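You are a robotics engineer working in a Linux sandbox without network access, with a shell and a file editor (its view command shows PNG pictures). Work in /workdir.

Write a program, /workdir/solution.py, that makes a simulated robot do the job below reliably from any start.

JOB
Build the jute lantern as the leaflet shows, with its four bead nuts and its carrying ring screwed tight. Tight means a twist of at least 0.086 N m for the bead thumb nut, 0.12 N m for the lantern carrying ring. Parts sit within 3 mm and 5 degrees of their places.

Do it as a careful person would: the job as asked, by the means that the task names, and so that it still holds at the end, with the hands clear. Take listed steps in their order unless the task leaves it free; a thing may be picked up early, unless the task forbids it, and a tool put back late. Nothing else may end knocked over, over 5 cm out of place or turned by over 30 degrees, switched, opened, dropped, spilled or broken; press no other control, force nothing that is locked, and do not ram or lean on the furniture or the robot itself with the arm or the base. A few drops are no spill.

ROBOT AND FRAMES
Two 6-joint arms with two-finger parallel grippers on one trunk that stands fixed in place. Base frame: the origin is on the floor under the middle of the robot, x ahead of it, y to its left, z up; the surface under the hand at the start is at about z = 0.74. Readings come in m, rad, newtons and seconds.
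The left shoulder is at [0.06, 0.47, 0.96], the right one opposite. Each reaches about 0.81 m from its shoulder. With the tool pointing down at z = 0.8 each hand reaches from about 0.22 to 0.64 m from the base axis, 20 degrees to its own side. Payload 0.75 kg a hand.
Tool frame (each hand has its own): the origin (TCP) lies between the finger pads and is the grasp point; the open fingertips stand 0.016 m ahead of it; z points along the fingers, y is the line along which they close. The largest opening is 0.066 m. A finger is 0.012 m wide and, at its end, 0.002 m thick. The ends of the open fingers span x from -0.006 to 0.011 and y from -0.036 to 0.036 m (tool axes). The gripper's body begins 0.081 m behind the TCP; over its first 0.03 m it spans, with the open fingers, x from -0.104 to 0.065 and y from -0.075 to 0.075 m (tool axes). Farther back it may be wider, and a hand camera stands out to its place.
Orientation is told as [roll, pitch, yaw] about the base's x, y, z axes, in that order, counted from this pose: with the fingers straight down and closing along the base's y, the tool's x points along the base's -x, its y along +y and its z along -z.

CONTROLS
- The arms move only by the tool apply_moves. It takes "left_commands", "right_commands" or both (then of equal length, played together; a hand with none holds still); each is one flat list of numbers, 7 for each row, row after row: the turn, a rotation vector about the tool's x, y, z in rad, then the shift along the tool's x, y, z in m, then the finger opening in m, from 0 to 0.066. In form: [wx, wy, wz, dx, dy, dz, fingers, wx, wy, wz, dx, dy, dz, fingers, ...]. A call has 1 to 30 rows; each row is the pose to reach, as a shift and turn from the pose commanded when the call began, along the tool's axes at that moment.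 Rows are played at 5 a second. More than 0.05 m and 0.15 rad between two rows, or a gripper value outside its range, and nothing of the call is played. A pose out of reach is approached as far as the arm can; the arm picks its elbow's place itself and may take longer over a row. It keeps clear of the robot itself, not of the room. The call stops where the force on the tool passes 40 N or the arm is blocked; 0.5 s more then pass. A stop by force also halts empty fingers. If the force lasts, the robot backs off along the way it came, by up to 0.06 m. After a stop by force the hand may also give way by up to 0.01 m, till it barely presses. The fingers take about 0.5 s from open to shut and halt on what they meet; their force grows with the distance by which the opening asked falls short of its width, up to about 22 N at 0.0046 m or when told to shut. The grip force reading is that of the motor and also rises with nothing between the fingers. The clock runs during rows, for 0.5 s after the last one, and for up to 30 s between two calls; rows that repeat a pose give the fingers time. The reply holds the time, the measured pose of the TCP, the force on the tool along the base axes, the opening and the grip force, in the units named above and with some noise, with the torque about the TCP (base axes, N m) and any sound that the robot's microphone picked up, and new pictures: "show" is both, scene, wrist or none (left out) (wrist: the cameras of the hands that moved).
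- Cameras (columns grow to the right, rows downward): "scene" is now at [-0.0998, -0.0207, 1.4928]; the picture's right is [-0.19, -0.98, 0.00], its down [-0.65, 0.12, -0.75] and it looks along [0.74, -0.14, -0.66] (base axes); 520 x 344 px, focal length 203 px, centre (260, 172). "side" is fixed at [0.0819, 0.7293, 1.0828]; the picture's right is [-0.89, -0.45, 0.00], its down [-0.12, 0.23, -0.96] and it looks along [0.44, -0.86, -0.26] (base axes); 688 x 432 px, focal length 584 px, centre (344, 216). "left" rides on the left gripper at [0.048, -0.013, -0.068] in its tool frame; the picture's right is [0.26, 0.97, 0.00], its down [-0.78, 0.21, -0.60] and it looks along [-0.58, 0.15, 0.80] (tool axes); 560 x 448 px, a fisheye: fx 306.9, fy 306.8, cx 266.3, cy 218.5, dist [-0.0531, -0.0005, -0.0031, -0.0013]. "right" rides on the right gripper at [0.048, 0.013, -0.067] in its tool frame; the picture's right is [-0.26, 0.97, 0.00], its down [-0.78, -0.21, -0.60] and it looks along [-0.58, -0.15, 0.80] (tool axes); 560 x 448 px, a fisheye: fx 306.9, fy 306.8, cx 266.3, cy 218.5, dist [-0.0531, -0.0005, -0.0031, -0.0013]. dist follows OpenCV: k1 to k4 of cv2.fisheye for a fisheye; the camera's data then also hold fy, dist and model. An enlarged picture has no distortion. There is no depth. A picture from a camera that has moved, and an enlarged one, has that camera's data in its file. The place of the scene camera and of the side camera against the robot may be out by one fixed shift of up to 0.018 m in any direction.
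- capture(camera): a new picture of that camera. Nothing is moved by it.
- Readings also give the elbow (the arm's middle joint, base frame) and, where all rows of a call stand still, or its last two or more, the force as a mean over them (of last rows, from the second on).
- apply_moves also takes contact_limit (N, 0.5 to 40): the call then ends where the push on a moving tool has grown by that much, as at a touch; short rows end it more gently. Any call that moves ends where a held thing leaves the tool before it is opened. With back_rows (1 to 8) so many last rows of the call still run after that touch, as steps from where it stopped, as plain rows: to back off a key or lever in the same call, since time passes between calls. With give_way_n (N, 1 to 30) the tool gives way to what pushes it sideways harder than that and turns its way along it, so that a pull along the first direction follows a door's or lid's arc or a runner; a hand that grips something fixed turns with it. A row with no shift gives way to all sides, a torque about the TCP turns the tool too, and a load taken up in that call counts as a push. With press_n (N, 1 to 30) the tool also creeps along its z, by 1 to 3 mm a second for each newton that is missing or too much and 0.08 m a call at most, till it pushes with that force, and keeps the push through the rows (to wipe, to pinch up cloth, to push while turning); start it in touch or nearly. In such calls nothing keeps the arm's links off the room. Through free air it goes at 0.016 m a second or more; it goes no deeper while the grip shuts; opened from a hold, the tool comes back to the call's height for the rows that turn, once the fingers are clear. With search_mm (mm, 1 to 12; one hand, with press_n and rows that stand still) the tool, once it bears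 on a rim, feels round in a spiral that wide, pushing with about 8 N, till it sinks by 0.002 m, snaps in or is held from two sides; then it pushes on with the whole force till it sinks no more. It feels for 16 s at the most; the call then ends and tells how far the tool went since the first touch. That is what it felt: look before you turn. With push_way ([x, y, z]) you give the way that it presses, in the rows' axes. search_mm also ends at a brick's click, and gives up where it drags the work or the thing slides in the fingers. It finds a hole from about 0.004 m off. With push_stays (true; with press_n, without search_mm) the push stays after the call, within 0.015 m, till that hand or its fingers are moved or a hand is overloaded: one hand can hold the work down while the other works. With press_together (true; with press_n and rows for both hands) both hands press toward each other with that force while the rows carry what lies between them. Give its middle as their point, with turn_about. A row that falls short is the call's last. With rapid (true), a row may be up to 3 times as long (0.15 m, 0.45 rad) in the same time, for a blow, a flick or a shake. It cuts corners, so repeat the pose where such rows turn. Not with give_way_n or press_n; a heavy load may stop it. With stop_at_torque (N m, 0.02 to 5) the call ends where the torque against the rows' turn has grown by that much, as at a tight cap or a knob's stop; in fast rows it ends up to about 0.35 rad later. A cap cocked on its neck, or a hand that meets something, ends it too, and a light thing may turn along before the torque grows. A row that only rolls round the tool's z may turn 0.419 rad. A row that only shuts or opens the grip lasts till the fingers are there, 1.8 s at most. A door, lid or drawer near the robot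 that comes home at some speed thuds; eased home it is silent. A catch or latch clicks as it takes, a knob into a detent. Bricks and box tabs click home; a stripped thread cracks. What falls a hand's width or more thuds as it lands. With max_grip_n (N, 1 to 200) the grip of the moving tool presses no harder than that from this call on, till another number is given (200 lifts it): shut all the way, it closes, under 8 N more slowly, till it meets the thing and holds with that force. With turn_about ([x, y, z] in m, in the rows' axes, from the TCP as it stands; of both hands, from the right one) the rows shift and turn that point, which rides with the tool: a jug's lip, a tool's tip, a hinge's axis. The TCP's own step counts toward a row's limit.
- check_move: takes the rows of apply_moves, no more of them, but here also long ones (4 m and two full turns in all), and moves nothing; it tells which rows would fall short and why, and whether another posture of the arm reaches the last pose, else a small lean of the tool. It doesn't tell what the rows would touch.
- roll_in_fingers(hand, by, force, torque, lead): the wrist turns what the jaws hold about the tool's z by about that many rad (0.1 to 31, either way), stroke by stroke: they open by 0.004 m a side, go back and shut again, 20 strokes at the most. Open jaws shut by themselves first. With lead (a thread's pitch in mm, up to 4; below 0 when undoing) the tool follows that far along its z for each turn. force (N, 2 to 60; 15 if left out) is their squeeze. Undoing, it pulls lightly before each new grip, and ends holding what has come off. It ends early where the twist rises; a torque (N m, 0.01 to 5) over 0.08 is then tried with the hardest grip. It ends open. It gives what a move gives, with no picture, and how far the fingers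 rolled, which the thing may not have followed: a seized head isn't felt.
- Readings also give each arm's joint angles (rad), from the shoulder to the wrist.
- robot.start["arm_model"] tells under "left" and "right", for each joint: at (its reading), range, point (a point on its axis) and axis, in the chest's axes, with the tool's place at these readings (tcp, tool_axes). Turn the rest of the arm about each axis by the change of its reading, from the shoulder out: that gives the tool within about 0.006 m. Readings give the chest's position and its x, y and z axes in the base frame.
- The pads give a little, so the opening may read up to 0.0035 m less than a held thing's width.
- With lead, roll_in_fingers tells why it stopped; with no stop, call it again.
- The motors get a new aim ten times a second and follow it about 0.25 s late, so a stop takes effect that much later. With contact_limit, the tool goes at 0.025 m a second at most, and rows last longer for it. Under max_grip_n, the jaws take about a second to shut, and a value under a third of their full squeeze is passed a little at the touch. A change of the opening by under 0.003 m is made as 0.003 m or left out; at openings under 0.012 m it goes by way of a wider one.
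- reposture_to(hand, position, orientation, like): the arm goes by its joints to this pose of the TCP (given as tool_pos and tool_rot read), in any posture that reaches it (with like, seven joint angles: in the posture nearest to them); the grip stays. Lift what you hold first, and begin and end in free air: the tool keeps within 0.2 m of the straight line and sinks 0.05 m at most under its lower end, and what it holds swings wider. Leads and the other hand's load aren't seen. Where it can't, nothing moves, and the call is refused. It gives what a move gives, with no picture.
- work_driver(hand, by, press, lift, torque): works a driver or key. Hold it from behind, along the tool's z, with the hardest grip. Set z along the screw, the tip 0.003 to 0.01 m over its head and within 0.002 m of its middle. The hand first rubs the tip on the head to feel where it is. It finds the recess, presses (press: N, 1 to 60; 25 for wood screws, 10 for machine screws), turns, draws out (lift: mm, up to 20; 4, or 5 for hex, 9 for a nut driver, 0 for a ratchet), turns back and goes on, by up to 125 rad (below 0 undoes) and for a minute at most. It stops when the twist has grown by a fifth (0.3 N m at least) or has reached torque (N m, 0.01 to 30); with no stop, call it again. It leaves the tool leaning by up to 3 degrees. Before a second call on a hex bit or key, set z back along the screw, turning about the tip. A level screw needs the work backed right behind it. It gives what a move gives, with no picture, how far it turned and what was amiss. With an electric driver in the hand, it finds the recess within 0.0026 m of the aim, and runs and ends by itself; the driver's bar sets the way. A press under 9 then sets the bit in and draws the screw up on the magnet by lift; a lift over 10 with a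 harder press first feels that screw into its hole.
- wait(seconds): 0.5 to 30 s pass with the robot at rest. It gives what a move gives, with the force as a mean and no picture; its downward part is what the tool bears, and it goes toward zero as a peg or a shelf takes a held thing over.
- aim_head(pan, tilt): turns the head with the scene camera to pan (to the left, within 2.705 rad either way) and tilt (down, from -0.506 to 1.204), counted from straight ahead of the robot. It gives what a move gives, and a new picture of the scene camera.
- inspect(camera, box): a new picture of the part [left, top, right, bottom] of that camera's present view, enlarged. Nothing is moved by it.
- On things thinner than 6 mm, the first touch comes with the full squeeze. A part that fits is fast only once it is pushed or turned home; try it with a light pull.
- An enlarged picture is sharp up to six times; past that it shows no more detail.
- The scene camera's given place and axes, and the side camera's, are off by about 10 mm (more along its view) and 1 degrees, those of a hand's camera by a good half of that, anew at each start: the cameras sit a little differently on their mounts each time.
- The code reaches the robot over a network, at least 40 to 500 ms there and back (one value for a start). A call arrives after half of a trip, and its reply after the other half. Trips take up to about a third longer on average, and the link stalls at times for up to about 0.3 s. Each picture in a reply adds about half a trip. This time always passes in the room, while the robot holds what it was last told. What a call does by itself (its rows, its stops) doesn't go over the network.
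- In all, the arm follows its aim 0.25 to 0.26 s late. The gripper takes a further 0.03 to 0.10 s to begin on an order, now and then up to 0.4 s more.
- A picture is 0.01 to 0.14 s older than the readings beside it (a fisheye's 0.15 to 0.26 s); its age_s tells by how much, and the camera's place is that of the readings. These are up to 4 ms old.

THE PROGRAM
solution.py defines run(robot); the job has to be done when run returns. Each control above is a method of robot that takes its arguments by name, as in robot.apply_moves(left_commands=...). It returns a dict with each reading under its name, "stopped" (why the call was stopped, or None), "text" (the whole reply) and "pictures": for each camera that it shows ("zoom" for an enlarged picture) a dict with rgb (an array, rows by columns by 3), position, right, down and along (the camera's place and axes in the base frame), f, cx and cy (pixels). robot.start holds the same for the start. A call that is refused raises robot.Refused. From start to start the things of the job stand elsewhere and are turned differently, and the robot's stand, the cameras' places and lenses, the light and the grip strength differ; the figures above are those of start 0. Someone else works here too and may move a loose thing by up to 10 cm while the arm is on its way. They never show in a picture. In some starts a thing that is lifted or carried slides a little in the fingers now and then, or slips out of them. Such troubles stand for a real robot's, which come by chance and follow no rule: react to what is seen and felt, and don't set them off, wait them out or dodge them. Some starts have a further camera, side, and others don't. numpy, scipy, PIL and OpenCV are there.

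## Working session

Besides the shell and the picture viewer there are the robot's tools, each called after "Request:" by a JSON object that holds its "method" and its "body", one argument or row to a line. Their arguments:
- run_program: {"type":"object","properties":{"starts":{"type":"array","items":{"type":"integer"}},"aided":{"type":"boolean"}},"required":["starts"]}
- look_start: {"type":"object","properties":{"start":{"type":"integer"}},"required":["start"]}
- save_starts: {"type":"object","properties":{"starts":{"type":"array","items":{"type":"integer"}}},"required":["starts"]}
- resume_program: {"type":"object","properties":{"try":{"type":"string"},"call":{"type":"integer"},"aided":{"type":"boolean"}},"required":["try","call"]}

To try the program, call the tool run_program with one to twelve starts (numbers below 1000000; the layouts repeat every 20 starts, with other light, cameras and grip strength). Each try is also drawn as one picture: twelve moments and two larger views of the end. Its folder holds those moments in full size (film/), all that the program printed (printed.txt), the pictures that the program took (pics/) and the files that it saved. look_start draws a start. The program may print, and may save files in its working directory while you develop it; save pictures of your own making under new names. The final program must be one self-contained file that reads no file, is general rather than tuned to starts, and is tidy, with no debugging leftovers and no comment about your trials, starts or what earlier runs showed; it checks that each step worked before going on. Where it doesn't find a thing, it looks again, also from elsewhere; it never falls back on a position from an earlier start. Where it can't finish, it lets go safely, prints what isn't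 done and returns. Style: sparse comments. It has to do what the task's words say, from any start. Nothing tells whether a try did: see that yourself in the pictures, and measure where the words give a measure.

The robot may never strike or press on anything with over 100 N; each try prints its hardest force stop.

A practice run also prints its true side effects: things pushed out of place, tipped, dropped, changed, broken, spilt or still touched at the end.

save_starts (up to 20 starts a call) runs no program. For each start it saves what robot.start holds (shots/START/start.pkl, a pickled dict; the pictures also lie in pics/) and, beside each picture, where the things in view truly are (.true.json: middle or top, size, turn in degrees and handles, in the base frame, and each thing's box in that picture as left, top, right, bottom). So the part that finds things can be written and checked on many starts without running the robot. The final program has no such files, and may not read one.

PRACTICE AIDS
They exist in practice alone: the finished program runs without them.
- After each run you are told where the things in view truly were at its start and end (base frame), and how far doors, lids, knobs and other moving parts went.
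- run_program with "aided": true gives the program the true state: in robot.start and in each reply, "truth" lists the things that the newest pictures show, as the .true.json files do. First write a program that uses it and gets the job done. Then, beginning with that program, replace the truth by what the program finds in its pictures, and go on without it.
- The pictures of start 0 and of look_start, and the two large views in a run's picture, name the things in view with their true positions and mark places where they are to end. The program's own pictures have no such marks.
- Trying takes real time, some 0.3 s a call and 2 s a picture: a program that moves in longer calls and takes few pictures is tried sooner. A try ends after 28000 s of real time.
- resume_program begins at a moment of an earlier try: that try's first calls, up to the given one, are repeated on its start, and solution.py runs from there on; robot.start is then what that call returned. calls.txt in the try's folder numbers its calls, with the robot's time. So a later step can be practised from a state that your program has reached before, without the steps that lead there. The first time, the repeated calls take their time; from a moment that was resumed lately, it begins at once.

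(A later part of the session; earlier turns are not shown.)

View /workdir/runs/027_start317/film.png

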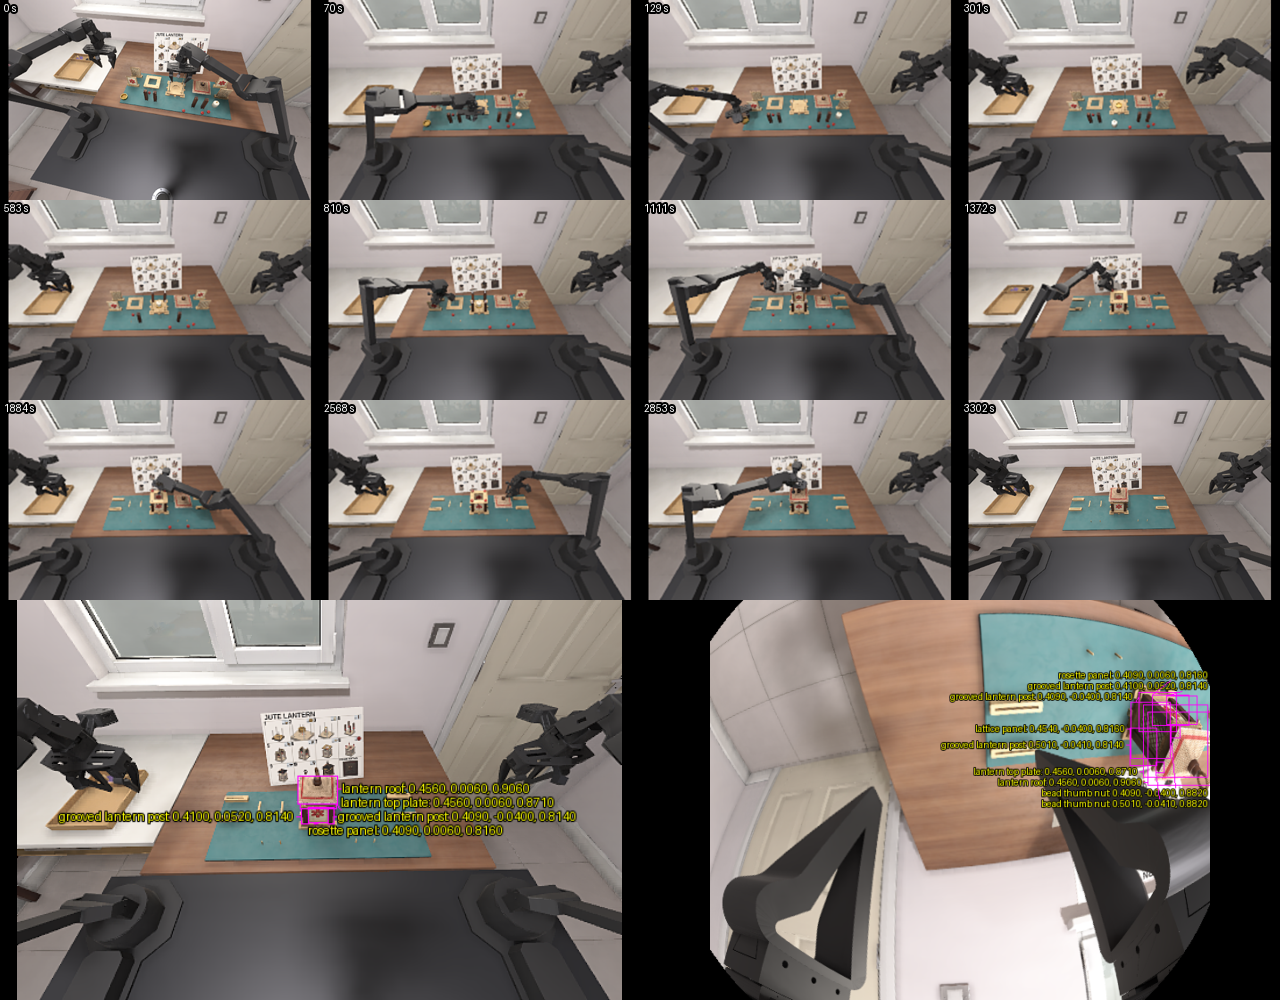

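```bash
cd /workdir && cmp solution.py /tmp/solution_027.py && ls runs | tail -30 && cat runs/027_start317/printed.txt | tail -30 && ls runs/027_start317/pics | tail -60
```

```text
025_start162
025_start167
025_start168
025_start170
025_start172
025_start182
026_start200
026_start201
026_start202
026_start203
026_start207
026_start208
026_start210
026_start211
026_start215
026_start216
026_start217
026_start219
027_start301
027_start302
027_start304
027_start305
027_start306
027_start308
027_start309
027_start312
027_start313
027_start314
027_start317
027_start318
Setback with the candle: the candle has tilted in the hand.
The nut is home after 6.2 turns; the twist rose by 0.16 N m.
The nut is home after 6.2 turns; the twist rose by 0.18 N m.
The nut is home after 6.3 turns; the twist rose by 0.21 N m.
The nut is home after 6.3 turns; the twist rose by 0.16 N m.
The ring is home after 6.1 turns; the twist rose by 0.11 N m.
The lantern is built.
901_right.json
901_right.png
902_zoom.json
902_zoom.png
903_zoom.json
903_zoom.png
905_left.json
905_left.png
906_zoom.json
906_zoom.png
907_right.json
907_right.png
908_zoom.json
908_zoom.png
909_zoom.json
909_zoom.png
913_left.json
913_left.png
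914_zoom.json
914_zoom.png
915_right.json
915_right.png
916_zoom.json
916_zoom.png
917_zoom.json
917_zoom.png
921_left.json
921_left.png
922_zoom.json
922_zoom.png
937_left.json
937_left.png
938_zoom.json
938_zoom.png
939_zoom.json
939_zoom.png
949_left.json
949_left.png
950_zoom.json
950_zoom.png
951_zoom.json
951_zoom.png
964_left.json
964_left.png
965_zoom.json
965_zoom.png
966_zoom.json
966_zoom.png
976_left.json
976_left.png
977_zoom.json
977_zoom.png
978_zoom.json
978_zoom.png
992_left.json
992_left.png
993_zoom.json
993_zoom.png
994_zoom.json
994_zoom.png
```

```bash
cd /workdir && wc -l src/*.py && grep -n "ring" src/i_*.py src/j_job.py | head -100
```

```text
   143 src/a_geom.py
   374 src/b_shapes.py
   261 src/c_vision.py
   238 src/d_arm.py
   200 src/e_cell.py
   146 src/f_survey.py
   142 src/g_grips.py
   305 src/h_hands.py
   258 src/i_find.py
   474 src/j_job.py
  2541 total
src/i_find.py:89:        least = 0.45 if kind == 'ring' else 0.36
src/i_find.py:126:        """Brings a hand's camera over the point if there is room, and returns the cameras that see it."""
src/i_find.py:184:        uneven = np.ptp(ground(1.4 * carry(part.T, shape.corners) - 0.4 * middle)) > 0 and (ground(middle) < 0 or part.name in ('ring', 'nut'))
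src/i_find.py:186:        surveys = [Survey(view, self.bench, things[1:] + [part]) for view in views if part.name == 'ring']
src/j_job.py:6:STANDS = dict(post=yawed(EYE, 360, 45), ring=yawed(RING_LYING, 360, 45), candle=[EYE] + yawed(ON_SIDE, 360, 45))
src/j_job.py:9:THREADS = dict(nut=(0.75 * MM, 5.0 * MM, 6.1, 20, 0.12, 0.2), ring=(1.0 * MM, 6.0 * MM, 5.75, 18, 0.16, 0.17))
src/j_job.py:72:        size = 0.03 if part.name == 'ring' else part.shape.width
src/j_job.py:150:        yield Place('ring', roof, (0, 0, DIM['knob_z'] + 6.4), [3.6], guides=[roof], slack=1.0)
src/j_job.py:180:        raise Trouble(f'no hand can bring the {part.name} to its place')
src/j_job.py:205:        """Takes hold again of a part that has stuck on its way in, and brings it home; a jammed nut is lifted off first."""
src/j_job.py:255:        """Judges by the last views, for a stroke can lift the roof out and drag it round, or spin the ring back."""
src/j_job.py:256:        seat, (roof, ring) = self.done[-1], self.built[-2:]
src/j_job.py:257:        was, height = roof.T, (inv(roof.T) @ ring.T)[2, 3]
src/j_job.py:266:        yaws = yaw_of(inv(roof.T) @ ring.T) + np.arange(0, 180, 30) * DEG
src/j_job.py:267:        self.likeliest(ring, roof.T @ frame(rot_z(yaws), height * UP), spread(0.3, 10, 0.4, 0.8), 0.66)
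src/j_job.py:271:        """Looks at the roof and, while it is out, takes it by its ring and sets it back into the plate."""
src/j_job.py:272:        seat, (roof, ring), grips = self.done[-1], self.built[-2:], self.grips['turn ring']
src/j_job.py:274:            self.look(self.hover(*self.spot(ring), [ring]), [roof, ring], [(0.09 * UP, 0.13), self.spot(ring)])
src/j_job.py:278:            ways = [(*cheapest(*(self.stage(arm, ring, grips, pose[None], 0) for pose in (T, move @ T))), arm)
src/j_job.py:279:                    for arm in self.arms for T in ring.T @ spins(4)]
src/j_job.py:284:            self.reach(arm, ring, grips[j].moved(inv(ring.T) @ poses[0]))
src/j_job.py:290:            roof.T, ring.T = move @ roof.T, move @ ring.T
src/j_job.py:295:        """Turns the last part home stroke by stroke; judges by its height, the twist that it takes and, for the ring, its standstill."""
src/j_job.py:296:        ring = place.kind == 'ring'
src/j_job.py:298:        if attempt > 1 and ring:
src/j_job.py:315:            """A nut can be held at any heading, the ring along or across its loop."""
src/j_job.py:318:            return high - max(lag, 0) * ring
src/j_job.py:321:            pace = 15.6 if rapid else 3.3 if ring and drop else 7.8
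src/j_job.py:335:        for _ in range(15 + 20 * ring + int(9 * LAP / (high - low))):
src/j_job.py:346:            while heading > low + 1e-3 and not (tight or ring and near):
src/j_job.py:365:            if near or tight or ring or place.turned > looked + 0.7:
src/j_job.py:369:                if ring and not self.roof_sits():
src/j_job.py:373:            stalled = ring and stroke > 0.8 * step and abs(np.sin(place.yaw(part) - yaw)) < 0.4 * step
src/j_job.py:377:            if home and (felt >= (2 if stalled else 6 if ring else 5 if high - low < 1.2 else 3) or overrun > 1.4):
src/j_job.py:383:        """Brings both hands into the clear after a mishap."""
```

```bash
cd /workdir && cat src/j_job.py
```

```text
# ---------------------------------------------------------------- the job

# The cost of a change of grip, and the seconds after which a step is not tried again.
RELAY, PATIENCE = 1.2, 1200
STANDS = dict(post=yawed(EYE, 360, 45), ring=yawed(RING_LYING, 360, 45), candle=[EYE] + yawed(ON_SIDE, 360, 45))
# Pitch and depth of the thread, the turns before the twist is felt for, the squeeze to turn with,
# the rise in twist that shows the part tight, and the step between readings of the twist.
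THREADS = dict(nut=(0.75 * MM, 5.0 * MM, 6.1, 20, 0.12, 0.2), ring=(1.0 * MM, 6.0 * MM, 5.75, 18, 0.16, 0.17))


class Planner(Finder):
    """Each plan is a cost and the first thing to do."""

    def stage(self, arm, part, grips, poses, rise, spare=1.0, more=()):
        return Stage(arm, grips, poses, rise, self.obstacles(arm, [part], False) + list(more), spare, len(grips.T) == 1)

    def sources(self, part):
        """For each arm that may begin: its grips, and the stage of picking up unless it holds the part already."""
        arm, grips, poses = self.holder(part), self.grips[part.name], part.T @ TURNS[part.name]
        if arm:
            grips = arm.hold[None]
            grips.T = inv(arm.grip)[None]
            return {arm: (grips, [])}
        if part.name in FLIPS and lean_of(part.T) > 0.5:
            poses = np.r_[poses, part.T @ FLIPS[part.name] @ TURNS[part.name]]
        return {arm: (grips, [self.stage(arm, part, grips, poses, LIFT)]) for arm in self.arms}

    def begin(self, arm, part, grip, poses, then):
        return then if arm.held is part else partial(self.pick, arm, part, grip, poses[0], LIFT)

    def at_place(self, arm, part, grips, place):
        """A socket or candle that has sagged in the hand may go in leaning a little."""
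        leans = np.r_[[0 * UP], circle(6) * 2.5 * DEG, circle(8) * 5 * DEG][:None if len(grips.T) == 1 and part.name in ROUND else 1]
        drops, i, k = grid(place.drops, range(len(leans)), range(len(place.turns)))
        poses = shifted(place.T @ frame(turn(leans[i])) @ place.turns[k], np.outer(drops, UP))
        stage = self.stage(arm, part, grips, poses, place.mouths[0] + 0.014 - drops[:, None, None], 0.5)
        lean = norm(leans[i], axis=1)
        stage.cost += np.where(lean * part.shape.width < drops + place.slack, 1.0 * (drops > 0) + 40 * drops + 16 * lean, np.inf)[:, None]
        return stage

    def last_leg(self, arm, part, place):
        """Where the part is to go after a change of grip; a lying candle has to be stood up first."""
        grips = self.grips[part.name]
        if part.name != 'candle' or lean_of(part.T) < 0.5:
            return self.at_place(arm, part, grips, place)
        stage = self.stage(arm, part, grips, at(*self.free_spots(part)[0]) @ TURNS[part.name], LIFT)
        stage.cost += RELAY
        return stage

    def plan(self, parts, place, straight=True):
        """The cheapest way for one of the parts to its place: straight, by way of the mat, or from hand to hand."""
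        best, sources = (np.inf, None, None), {part: self.sources(part) for part in parts}
        for part in parts if straight else []:
            for arm, (grips, picks) in sources[part].items():
                cost, j, poses = cheapest(*picks, self.at_place(arm, part, grips, place), limit=best[0])
                if poses:
                    best = cost, part, self.begin(arm, part, grips[j], poses, partial(self.insert, arm, place, poses[-1]))
        for part in parts:
            puts = {arm: self.last_leg(arm, part, place) for arm in self.arms}
            least = min(cheapest(*picks)[0] if picks else 0 for _, picks in sources[part].values())
            least += RELAY + min(cheapest(stage, limit=best[0] - RELAY - least)[0] for stage in puts.values())
            for ways in [self.handovers] * (part.name in ('panel', 'plate')) + [self.stopovers]:
                if least < best[0]:
                    best = min([best, *ways(part, sources[part], puts, best[0])], key=first)
        note('PLAN', place.kind, best[0], best[2] and best[2].func.__name__, best[2] and [a.name for a in best[2].args if isinstance(a, Arm)][0])
        return best

    def free_spots(self, part):
        """Spots on the mat with room for the part, those first that both hands reach well and that were seen bare."""
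        points = np.c_[tuple(grid(np.arange(-0.16, 0.11, 0.03), np.arange(-0.27, 0.28, 0.03), [0]))]
        size = 0.03 if part.name == 'ring' else part.shape.width
        things = [thing for thing in self.landmarks[1:] + self.parts if thing is not part] + [self.leaflet]
        room = clearance(np.c_[points + 0.008 * UP, np.full(len(points), size)][:, None], things, 0.06)
        far = np.max([norm(points - arm.frames(HOME)[0][:3, 3], axis=1) for arm in self.arms], 0)
        around = (points[:, None] + np.r_[circle(6), [UP * 0]] * size).reshape(-1, 3)
        bare = np.any([survey.bare(around, []) for survey in self.overviews], 0).reshape(len(points), -1).all(1)
        fixtures = self.bench.shape.corners[self.bench.shape.corners[:, 2] > 0]
        fits = (room > max(0.02, 0.6 * size)) & (points[:, 0] - size > DIM['mat_x0'] * MM) & (norm(points - part.p, axis=1) > 1.2 * size)
        fits &= norm((points[:, None] - fixtures)[..., :2], axis=2).min(1) > 0.8 * size
        return points[fits][np.argsort((far - 2 * room - bare)[fits])]

    def stands(self, part):
        """Poses in which the part can be left, each with the way to leave it there."""
        if part.name not in ('panel', 'plate'):
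            turns = STANDS.get(part.name, [EYE])[:1 if part.name == 'candle' and lean_of(part.T) < 0.5 else None]
            for point, R in itertools.product(self.free_spots(part)[:8 if len(turns) == 1 else 4], turns):
                yield resting(part.shape, R, point), self.set_down
        elif self.holder(part):
            for point in HOLDERS[part.name]:
                slot = Place(part.name, self.bench, point, [14])
                if not any(slot.has_entered(other) for other in self.loose(part.name)):
                    yield slot.T, partial(self.slot_in, slot) if part.name == 'panel' else self.set_down

    def stopovers(self, part, sources, puts, limit):
        for T, leave in self.stands(part):
            poses = T @ TURNS[part.name]
            rest = RELAY + min(cheapest(self.stage(arm, part, put.grips, poses, LIFT), put, limit=limit - RELAY)[0]
                               for arm, put in puts.items())
            for arm, (grips, picks) in sources.items() if rest < limit else []:
                cost, j, found = cheapest(*picks, self.stage(arm, part, grips, poses, LIFT), limit=limit - rest)
                if found:
                    limit = cost + rest - 0.05
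                    yield cost + rest, part, self.begin(arm, part, grips[j], found, partial(leave, arm, found[-1]))

    def handovers(self, part, sources, puts, limit):
        for giver, (grips, picks) in sources.items():
            taker = self.other(giver)
            for ahead, yaw in itertools.product((0.3, 0.37), vec(0, 25, -25, 50, -50) * DEG):
                poses = at(*carry(self.trunk.T, vec(ahead, 0, 0))[:2], 0.2, yaw) @ TURNS[part.name]
                take = self.stage(taker, part, puts[taker].grips, poses, 0)
                for _ in range(8):
                    rest, k, taken = cheapest(take, puts[taker], limit=limit - RELAY)
                    if not taken:
                        break
                    grip = take.grips[k]
                    T = taken[0] @ grip.T
                    hands = [body for step in (0, T[:3, :3] @ grip.out) for body in taker.bodies(taker.solve(shifted(T, step)), grip.gap())]
                    cost, j, found = cheapest(*picks, self.stage(giver, part, grips, poses, 0, more=hands), limit=limit - RELAY - rest)
                    if found:
                        limit = cost + rest + RELAY - 0.05
                        then = partial(self.hand_over, giver, found[-1], grip, inv(found[-1]) @ taken[0])
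                        yield cost + rest + RELAY, part, self.begin(giver, part, grips[j], found, then)
                        break
                    take.cost[norm((poses[:, None] @ take.grips.T - T)[..., :3, 3], axis=-1) < 0.008] = np.inf


class Builder(Planner):
    def __init__(self, robot):
        super().__init__(robot)
        self.done, self.mishaps = [], (Trouble, robot.Refused, ValueError, IndexError)

    def places(self):
        """The leaflet's steps in their order."""
        base, rod = self.base, DIM['rod']
        yield Place('socket', base, (0, 0, 12), [6], drops=[3])
        yield Place('candle', base, (0, 0, 15.5), [14.5], drops=[8])
        for k in (0, 3, 1, 2):
            yield Place('post', base, (*np.multiply(CORNERS[k], rod), 12), [129, 108, 6], np.pi + k * np.pi / 2)
        for i, j in ((1, 0), (-1, 0), (0, 1), (0, -1)):
            posts = [part for part in self.built if part.name == 'post' and part.p @ (i, j, 0) > 0]
            label = 'lattice' if j else 'rosette'
            yield Place('panel', base, (i * rod, j * rod, 18), [100], abs(j) * np.pi / 2, label, posts, drops=[10, 20, 30, 40])
        yield Place('plate', base, (0, 0, 118), [23])
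        plate = self.built[-1]
        for k in (0, 3, 1, 2):
            yield Place('nut', base, (*np.multiply(CORNERS[k], rod), 139), [9.5], slack=1.5)
        yield Place('roof', plate, (0, 0, 1), [7], guides=[plate])
        roof = self.built[-1]
        yield Place('ring', roof, (0, 0, DIM['knob_z'] + 6.4), [3.6], guides=[roof], slack=1.0)

    def candidates(self, place):
        return [part for part in self.loose(place.kind) if part.label == place.label]

    def choose(self, place):
        """Looks the bench over and returns the part that is best taken next."""
        self.scan()
        if place.kind == 'nut':
            self.search_plate()
        if not self.candidates(place):
            self.hunt(lambda: self.candidates(place))
        parts = self.candidates(place)
        if not parts:
            for roof in self.loose('roof') if place.kind in ('socket', 'nut') else []:
                self.set_aside(roof)
            raise Trouble(f'no {place.kind} is in sight')
        part = parts[0] if len(parts) == 1 else self.plan(parts, place)[1] or parts[0]
        return part if part.name in HOLDERS and part.shown else self.examine(part)

    def fetch(self, part, place, regrip):
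        """Gets the part into its place, and returns the arm that holds it there."""
        for _ in range(7):
            action = self.plan([part], place, not regrip)[2] or regrip and self.plan([part], place)[2] or self.room_for(part)
            if not action:
                break
            action()
            if action.func == self.insert:
                return action.args[0]
            regrip = False
        raise Trouble(f'no hand can bring the {part.name} to its place')

    def room_for(self, part):
        """What to do where no way to its place is open: lay the part down, or move away the one that hems it in."""
        def gap(other):
            return norm(other.p - part.p) - other.shape.width

        others = [other for other in self.loose() if other is not part and other.name not in ('panel', 'plate') and gap(other) < 0.07]
        mover = part if self.holder(part) else min(others, key=gap, default=None)
        return mover and partial(self.set_aside, mover)

    def set_aside(self, part):
        """Leaves the part on a stand or, failing that, on the mat in a posture that the hand can give it."""
        postures = [part.T[:3, :3]] + yawed(ON_SIDE, 360, 45) * (part.name in ('nut', 'post'))
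        spots = [(resting(part.shape, R, point), self.set_down) for R in postures for point in self.free_spots(part)[:24:2]]
        sources = self.sources(part)
        for (T, leave), (arm, (grips, picks)) in itertools.product([*self.stands(part), *spots], sources.items()):
            _, j, poses = cheapest(*picks, self.stage(arm, part, grips, T @ TURNS[part.name], LIFT))
            if poses:
                if picks:
                    self.pick(arm, part, grips[j], poses[0], LIFT)
                return leave(arm, poses[-1])
        raise Trouble(f'the {part.name} cannot be set aside')

    def reseat(self, part, place):
        """Takes hold again of a part that has stuck on its way in, and brings it home; a jammed nut is lifted off first."""
        (_, j, poses), arm = min([(cheapest(*picks), arm) for arm, (_, picks) in self.sources(part).items()], key=lambda way: way[0][0])
        if not poses:
            raise Trouble(f'no hand can reach the stuck {part.name}')
        self.pick(arm, part, self.grips[part.name][j], poses[0], 0.022 * (part.name == 'nut' and not place.turned))
        self.insert(arm, place, place.T @ place.turn_of(part))
        return arm

    def sits(self, part, place, eyes):
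        """Measures a part that has been let go in its place, or above it to slide home."""
        (middle, radius), fall = self.spot(part), max(place.miss(part)[1], 0)
        if place.rise(part) > 2.5 * MM:
            self.look(eyes, spots=[(middle - UP * fall / 2, radius + fall / 2)])
            part.cov = spread(1, 1.5, 1, 1.2)
            place.confine(part)
            poses = shifted(part.T, np.outer(np.arange(-fall, 2 * MM, 3 * MM), UP))
            self.likeliest(part, [*poses, place.T @ at(0, 0, 0, place.yaw(part))], part.cov)
        for wide in (1, 9):
            part.cov = wide * spread(1, 1.5, 1, 2)
            if wide == 1 or part.name != 'nut':
                place.confine(part)
            (share, _), = self.look(eyes, [part], [self.spot(part)])
            if share > (0.6 if part.name == 'nut' else 0.45):
                break
        aside, height, lean = place.miss(part)
        note('PLACED', part.name, share, aside / MM, height / MM, lean / DEG)
        if share < 0.25:
            self.forget(part)
            raise Trouble(f'the {part.name} has left its place')
        return aside < 3 * MM and place.rise(part) < place.slack + MM and lean < 5 * DEG

    def put(self, place, attempt):
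        for arm in self.arms:
            if arm.held and (arm.held.name != place.kind or place.kind == 'post' and not arm.held.shown):
                self.set_aside(arm.held)
        part = next((part for part in self.parts if part not in self.built and part.name == place.kind
                     and (self.holder(part) or place.has_entered(part))), None) or self.choose(place)
        stuck = bool(place.has_entered(part) and not self.holder(part))
        if not (stuck and self.sits(part, place, self.hover(*self.spot(part), [part]))):
            place.turned *= stuck
            arm = self.reseat(part, place) if stuck else self.fetch(part, place, attempt % 2 == 0 and bool(self.holder(part)))
            self.jostled()
            self.let_go(arm)
            if not self.sits(part, place, [arm, self.other(arm), self.head]):
                raise Trouble(f'the {part.name} does not sit in its place')
        if place.kind not in THREADS:
            place.settle(part)
        self.built.append(part)

    def roof_sits(self):
        """Judges by the last views, for a stroke can lift the roof out and drag it round, or spin the ring back."""
        seat, (roof, ring) = self.done[-1], self.built[-2:]
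        was, height = roof.T, (inv(roof.T) @ ring.T)[2, 3]
        lifted = seat.T @ seat.turn_of(roof) @ frame(rot_z(vec(0, -15, 15, -30, 30, -45) * DEG), 6 * MM * UP)
        share = self.likeliest(roof, [was, *lifted], spread(3, 5, 3, 3), 0.68)
        moved = norm(carry(roof.T, roof.shape.corners) - carry(was, roof.shape.corners), axis=1).max()
        if share < 0.45 or seat.rise(roof) < 2.5 * MM and moved < 4 * MM:
            roof.T = was
        sits = seat.rise(roof) < 2.5 * MM
        if sits:
            seat.settle(roof)
        yaws = yaw_of(inv(roof.T) @ ring.T) + np.arange(0, 180, 30) * DEG
        self.likeliest(ring, roof.T @ frame(rot_z(yaws), height * UP), spread(0.3, 10, 0.4, 0.8), 0.66)
        return sits

    def right_roof(self):
        """Looks at the roof and, while it is out, takes it by its ring and sets it back into the plate."""
        seat, (roof, ring), grips = self.done[-1], self.built[-2:], self.grips['turn ring']
        for _ in range(5):
            self.look(self.hover(*self.spot(ring), [ring]), [roof, ring], [(0.09 * UP, 0.13), self.spot(ring)])
            if self.roof_sits():
                return
            move = seat.T @ seat.turn_of(roof) @ inv(roof.T)
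            ways = [(*cheapest(*(self.stage(arm, ring, grips, pose[None], 0) for pose in (T, move @ T))), arm)
                    for arm in self.arms for T in ring.T @ spins(4)]
            _, j, poses, arm = min(ways, key=first)
            if not poses:
                break
            self.park(self.other(arm))
            self.reach(arm, ring, grips[j].moved(inv(ring.T) @ poses[0]))
            arm.set_gap(0, max_grip_n=18)
            goal = move @ arm.hand()
            note('RIGHTING', arm.name, twist_between(roof.T, move @ roof.T) / U, state(self, arm))
            for height in (seat.miss(roof)[1] + MM, -3 * MM):
                arm.slide(shifted(goal, UP * height), 0.003, free=False, rest=3)
            roof.T, ring.T = move @ roof.T, move @ ring.T
            self.let_go(arm)
        raise Trouble('the roof does not go back into the plate')

    def screw(self, place, attempt):
        """Turns the last part home stroke by stroke; judges by its height, the twist that it takes and, for the ring, its standstill."""
        ring = place.kind == 'ring'
        pitch, depth, free_turns, squeeze, torque, step = THREADS[place.kind]
        if attempt > 1 and ring:
            self.right_roof()
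        elif attempt > 1:
            del self.built[len(self.done):]
            self.put(place, attempt)
        part = self.built[-1]
        height = place.miss(part)[1]
        _, arm, grip, high, low = min([self.arc(arm, part, place.T @ at(0, 0, height)) for arm in self.arms], key=first)
        if not grip:
            raise Trouble(f'no hand can turn the {part.name}')
        note('ARC', part.name, arm.name, np.arccos(-grip.T[2, 2]) / DEG, high / DEG, low / DEG)
        rapid = bool(-grip.T[2, 2] > np.cos(15 * DEG))

        def poses(headings, drops=0.0):
            return place.T @ frame(rot_z(headings), np.multiply.outer(height - drops, UP)) @ grip.T

        def start():
            """A nut can be held at any heading, the ring along or across its loop."""
            askew = np.clip(np.pi / 2 + step - (high - low), 0.03, 0.3)
            lag = (high + askew - place.yaw(part)) % (np.pi / 2) - askew
            return high - max(lag, 0) * ring

        def sweep(begin, end, drop=0.0):
            pace = 15.6 if rapid else 3.3 if ring and drop else 7.8
            shares = np.linspace(0, 1, int(abs(end - begin) / (pace * DEG)) + 2)[1:]
            return arm.solve(poses(begin + shares * (end - begin), shares * drop))

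        def wind_back(now):
            if abs(start() - now) > 0.1:
                arm.play(sweep(now, start()), rest=2, rapid=rapid)
            return start()

        self.park(self.other(arm))
        part.T = place.T @ at(0, 0, height, place.yaw(part))
        heading = start()
        self.reach(arm, part, grip.moved(at(0, 0, 0, heading - place.yaw(part))))
        looked, overrun, felt, idle, peak = place.turned, 0.0, 0, [0.03], 0.0
        for _ in range(15 + 20 * ring + int(9 * LAP / (high - low))):
            headings = np.linspace(high, low, 60)
            headings = headings[leeway(arm.solve(poses(headings))) > -0.02]
            high, low = headings[[0, -1]] if len(headings) > 30 else (high, low)
            begin = heading = wind_back(heading)
            self.adjust(arm, poses(heading), carry(place.T, height * UP), 0.7 * MM, 3)
            arm.set_gap(0, max_grip_n=squeeze + 12 * overrun)
            note('shut', state(self, arm))
            if arm.opening < 2.5 * MM:
                raise Trouble(f'the grip missed the {part.name}')
            tight, near, width, yaw = False, False, arm.opening, place.yaw(part)
            while heading > low + 1e-3 and not (tight or ring and near):
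                end = max(heading - max(LAP * (free_turns - place.turned), step), low)
                try:
                    arm.play(sweep(heading, end, pitch * (heading - end) / LAP + 0.5 * MM), free=False, rapid=rapid, stop_at_torque=1.4 * torque)
                except Stopped:
                    tight, end = True, heading + wrap(yaw_of(inv(place.T) @ arm.hand() @ inv(grip.T)) - heading + 2) - 2
                height = max(height - pitch * (heading - end) / LAP, -depth)
                place.turned += max(heading - end, 0.1) / LAP
                heading, twist = end, -arm.moment @ arm.hand()[:3, 2] / max(-grip.T[2, 2], 0.7)
                note('   turn', heading / DEG, 'twist', -twist, tight, state(self, arm), 'lag', (arm.command - arm.q) * 1e3)
                near = place.turned > free_turns - 0.01
                tight |= abs(arm.opening - width) > 2 * MM or near and twist - np.median(idle) > torque
                idle += [twist] * (not near)
                peak = max(peak, near * (twist - np.median(idle)))
            overrun += min((begin - heading) / LAP, max(place.turned - 6.1, 0)) * (height + depth < 1.3 * MM)
            stroke = begin - heading
            part.T = place.T @ at(0, 0, height, yaw - stroke)
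            arm.play([arm.q, arm.q], free=False, gap=vec(0, grip.gap()))
            heading = wind_back(heading)
            if near or tight or ring or place.turned > looked + 0.7:
                part.cov, looked = spread(0.3, 18 if tight else 6, 0.4, 0.8), place.turned
                self.jostled()
                self.look([arm, self.head], [part], [self.spot(part)], starts=48 if tight else 12)
                if ring and not self.roof_sits():
                    raise Trouble('the roof has lifted')
                height = place.miss(part)[1]
            home = near and height + depth < 1.3 * MM
            stalled = ring and stroke > 0.8 * step and abs(np.sin(place.yaw(part) - yaw)) < 0.4 * step
            felt = felt + 1 if (tight or stalled) and home else max(felt - 1, 0)
            note('STROKE', 'turns', place.turned, 'height', (height + depth) / MM, 'tight', tight, 'felt', felt, 'over', overrun,
                 'stroke', stroke / DEG, 'followed', wrap(yaw - place.yaw(part)) / DEG)
            if home and (felt >= (2 if stalled else 6 if ring else 5 if high - low < 1.2 else 3) or overrun > 1.4):
                print(f'The {part.name} is home after {place.turned:.1f} turns; the twist rose by {peak:.2f} N m.')
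                return self.let_go(arm)
        raise Trouble(f'the {part.name} does not screw home')

    def recover(self, place):
        """Brings both hands into the clear after a mishap."""
        for arm in self.arms:
            if arm.held and not self.has_load(arm):
                self.forget(arm.held)
                arm.held = None
            if arm.held:
                aside, height, _ = place.miss(arm.held)
                rise = place.mouths[0] + 0.014 - height if aside < 0.04 else LIFT - arm.held.p[2]
                if rise > 0:
                    arm.slide(shifted(arm.hand(), UP * rise), 0.004, rest=2, partly=True)
            elif arm.hold:
                self.let_go(arm)
        self.find_base()

    def now(self):
        return max(arm.time for arm in self.arms)

    def persist(self, step, place):
        deadline = self.now() + PATIENCE
        for attempt in range(1, 11):
            try:
                return step(place, attempt)
            except self.mishaps as trouble:
                note('TROUBLE', repr(trouble))
                print(f'Setback with the {place.kind}: {trouble}.')
                last = trouble
            try:
                self.recover(place)
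            except self.mishaps as trouble:
                print(f'No clean way out: {trouble}.')
            if self.now() > deadline:
                break
        raise last

    def prepare(self):
        for arm in self.arms:
            arm.sync(HOME)
        self.find_kit()
        self.find_leaflet(self.overview())
        self.scan()
        for arm in self.arms:
            self.tune(arm)
            self.park(arm)

    def fit_in(self, place):
        self.persist(self.put, place)
        if place.kind in THREADS:
            self.persist(self.screw, place)
        self.done.append(place)

    def check_lantern(self):
        """Looks at the finished lantern with the hands away."""
        for arm in self.arms:
            self.park(arm)
        self.find_base()
        for place, part in zip(self.done[-2:], self.built[-2:]):
            part.cov = spread(1.5, 2, 1.5, 1.5)
            (share, _), = self.look([self.head], [part], [self.spot(part)])
            aside, height, lean = place.miss(part)
            note('FINAL', part.name, share, aside / MM, height / MM, lean / DEG)
            if share < 0.25 or aside > 3 * MM or height > 3 * MM or lean > 5 * DEG:
                raise Trouble(f'the {part.name} has left its place')

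    def withdraw(self):
        for arm in self.arms:
            with suppress(*self.mishaps):
                if arm.held:
                    self.set_aside(arm.held)
            try:
                if arm.held:
                    steps = np.outer(np.arange(0, 0.3, 0.002), -UP)
                    hull = arm.hull(arm.solve(shifted(arm.hand(), steps)), arm.opening, arm.load())
                    arm.slide(shifted(arm.hand(), steps[np.argmax(clearance(hull, self.obstacles(arm), 0.01) < 0)]), 0.005, rest=2)
                if arm.hold:
                    self.let_go(arm)
                self.park(arm)
            except self.mishaps as trouble:
                print(f'The {arm.name} arm stays where it is: {trouble}.')


def run(robot):
    builder = Builder(robot)
    try:
        builder.prepare()
        for place in builder.places():
            builder.fit_in(place)
        builder.check_lantern()
        print('The lantern is built.')
    except builder.mishaps as trouble:
        left = {kind: count - sum(place.kind == kind for place in builder.done) for kind, count in KIT.items()}
        print(f'Not done: {trouble}. Still to fit:', ', '.join(f'{n} x {kind}' for kind, n in left.items() if n) or 'nothing')
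        builder.withdraw()
```

```bash
cd /workdir && cat dev/replay.py && cat /tmp/t_roof.py && tail -70 runs/027_start317/calls.txt | cut -c1-200
```

```text
import os,sys
os.chdir('/workdir')
exec(open('/workdir/dev/harness.py').read())
import json
from PIL import Image
def pics_of(run):
    calls=[l.split() for l in open(f'runs/{run}/calls.txt') if l[0].isdigit()]
    ns=[int(c[0]) for c in calls if c[-1] in('capture','inspect','aim_head')]
    fs=sorted([f for f in glob.glob(f'runs/{run}/pics/*.png') if not os.path.basename(f).startswith('000')],key=lambda f:int(os.path.basename(f).split('_')[0]))
    ns=ns[len(ns)-len(fs):] if len(fs)<len(ns) else ns
    return dict(zip(ns,fs))
def load_pic(f):
    d=json.load(open(f[:-4]+'.json')); d['rgb']=np.array(Image.open(f).convert('RGB')); return d
def load_ck(run,name):
    f=sorted(glob.glob(f'runs/{run}/ck_{name}_*.pkl'))[-1]
    S={k:m(DIM) for k,m in MAKERS.items()}
    class Un(pickle.Unpickler):
        def persistent_load(self,p): return S[p[1]] if p[0]=='shape' else globals()[p[1]]
    w,st=Un(open(f,'rb')).load(); w.grips=make_grips(w.shapes); return w
def set_arm(arm,pic):
    arm.q=joints_at(arm.side,given_pose(pic)@inv(arm.given_mount))
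exec(open('/tmp/t_plate.py').read().split("nut=min")[0])
note=lambda *a:None
import re
for s in sys.argv[1:]:
    run=f'026_start{s}'; pics=pics_of(run); w=load_ck(run,'16'); roof=w.built[-1]
    place=Place('ring', roof, (0, 0, DIM['knob_z'] + 6.4), [3.6], guides=[roof], slack=1.0)
    for p in w.loose('ring'): w.forget(p)
    L=open(f'runs/{run}/log.txt').read().split('ARC ring ')[1].split('\n'); arm=w.arms[L[0].startswith('left')]
    w.other(arm).q=HOME; arm.opening=.057
    ring=Body('ring',place.T,w.shapes['ring']); w.parts.append(ring); w.built.append(ring); out=[]; last=0
    for i,l in enumerate(L):
        if ' look' in l and ' s[' in l and 'likeliest roof' in ''.join(L[i+2:i+3]):
            n=int(l[1:].split()[0]); m=re.search(r'p\[(.*?)\].*yaw(\S+) d \[(.*)\]',L[i+1]); p=np.array(m[1].split(),float); d=np.array(m[3].split(),float)
            ring.T=place.T@at(0,0,(p[2]-d[5])*MM-place.T[2,3],(float(m[2])-d[2])*DEG-yaw_of(place.T))
            ns=[k for k in (n-2,n-1,n) if k in pics]; use(ns); set_arm(arm,load_pic(pics[ns[0]])); arm.close_up=lambda c,p,r,z=len(ns)==3:[View(arm.robot.inspect(0,0)["pictures"]["zoom"],c)] if z else []; tight='tight True' in L[i+4]
            ring.cov=spread(.3,18 if tight else 6,.4,.8); w.jostled(); w.look([arm,w.head],[ring],[w.spot(ring)],starts=48 if tight else 12)
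            ok=w.roof_sits(); f=wrap(last-place.yaw(ring))/DEG; last=place.yaw(ring)
            out.append(f"[{'' if ok else 'LIFT '}h{place.miss(ring)[1]/MM+6:.1f} f{f:.0f}/{float(L[i+4].split()[-1]):.0f}]")
    print(s,len(out),'LIFT' in ''.join(out),*out[-12:],'base',pose_text(w.base.T),'roof',pose_text(roof.T),'ring',pose_text(ring.T))
1891 3213.1 s apply_moves
1892 3213.3 s capture
1893 3213.6 s inspect
1894 3215.0 s apply_moves
1895 3216.2 s apply_moves
1896 3217.2 s apply_moves
1897 3218.9 s apply_moves
1898 3220.8 s apply_moves
1899 3222.3 s apply_moves
1900 3222.5 s capture
1901 3222.8 s inspect
1902 3224.2 s apply_moves
1903 3225.3 s apply_moves
1904 3226.4 s apply_moves
1905 3228.1 s apply_moves
1906 3229.6 s apply_moves
1907 3231.1 s apply_moves
1908 3231.3 s capture
1909 3231.6 s inspect
1910 3232.9 s apply_moves
1911 3234.0 s apply_moves
1912 3235.1 s apply_moves
1913 3236.6 s apply_moves
1914 3238.1 s apply_moves
1915 3239.6 s apply_moves
1916 3239.8 s capture
1917 3240.1 s inspect
1918 3241.4 s apply_moves
1919 3242.5 s apply_moves
1920 3244.0 s apply_moves
1921 3245.5 s apply_moves
1922 3247.0 s apply_moves
1923 3247.2 s capture
1924 3247.5 s inspect
1925 3249.5 s apply_moves
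1926 3251.3 s apply_moves
1927 3252.8 s apply_moves
1928 3253.0 s capture
1929 3253.3 s inspect
1930 3254.7 s apply_moves
1931 3255.8 s apply_moves
1932 3256.9 s apply_moves
1933 3258.6 s apply_moves
1934 3260.9 s apply_moves
1935 3262.4 s apply_moves
1936 3262.6 s capture
1937 3262.9 s inspect
1938 3264.3 s apply_moves
1939 3265.6 s apply_moves
1940 3267.2 s apply_moves
1941 3268.8 s apply_moves
1942 3270.2 s apply_moves
1943 3273.9 s apply_moves
1944 3274.1 s capture
1945 3274.4 s inspect
1946 3278.2 s apply_moves
1947 3279.7 s apply_moves
1948 3281.2 s apply_moves
1949 3282.7 s apply_moves
1950 3286.4 s apply_moves
1951 3286.6 s capture
1952 3286.9 s inspect
1953 3288.3 s apply_moves
1954 3289.4 s apply_moves
1955 3292.3 s apply_moves
1956 3299.0 s apply_moves
1957 3301.3 s apply_moves
1958 3301.5 s inspect
1959 3301.9 s inspect
1960 3302.2 s inspect
```

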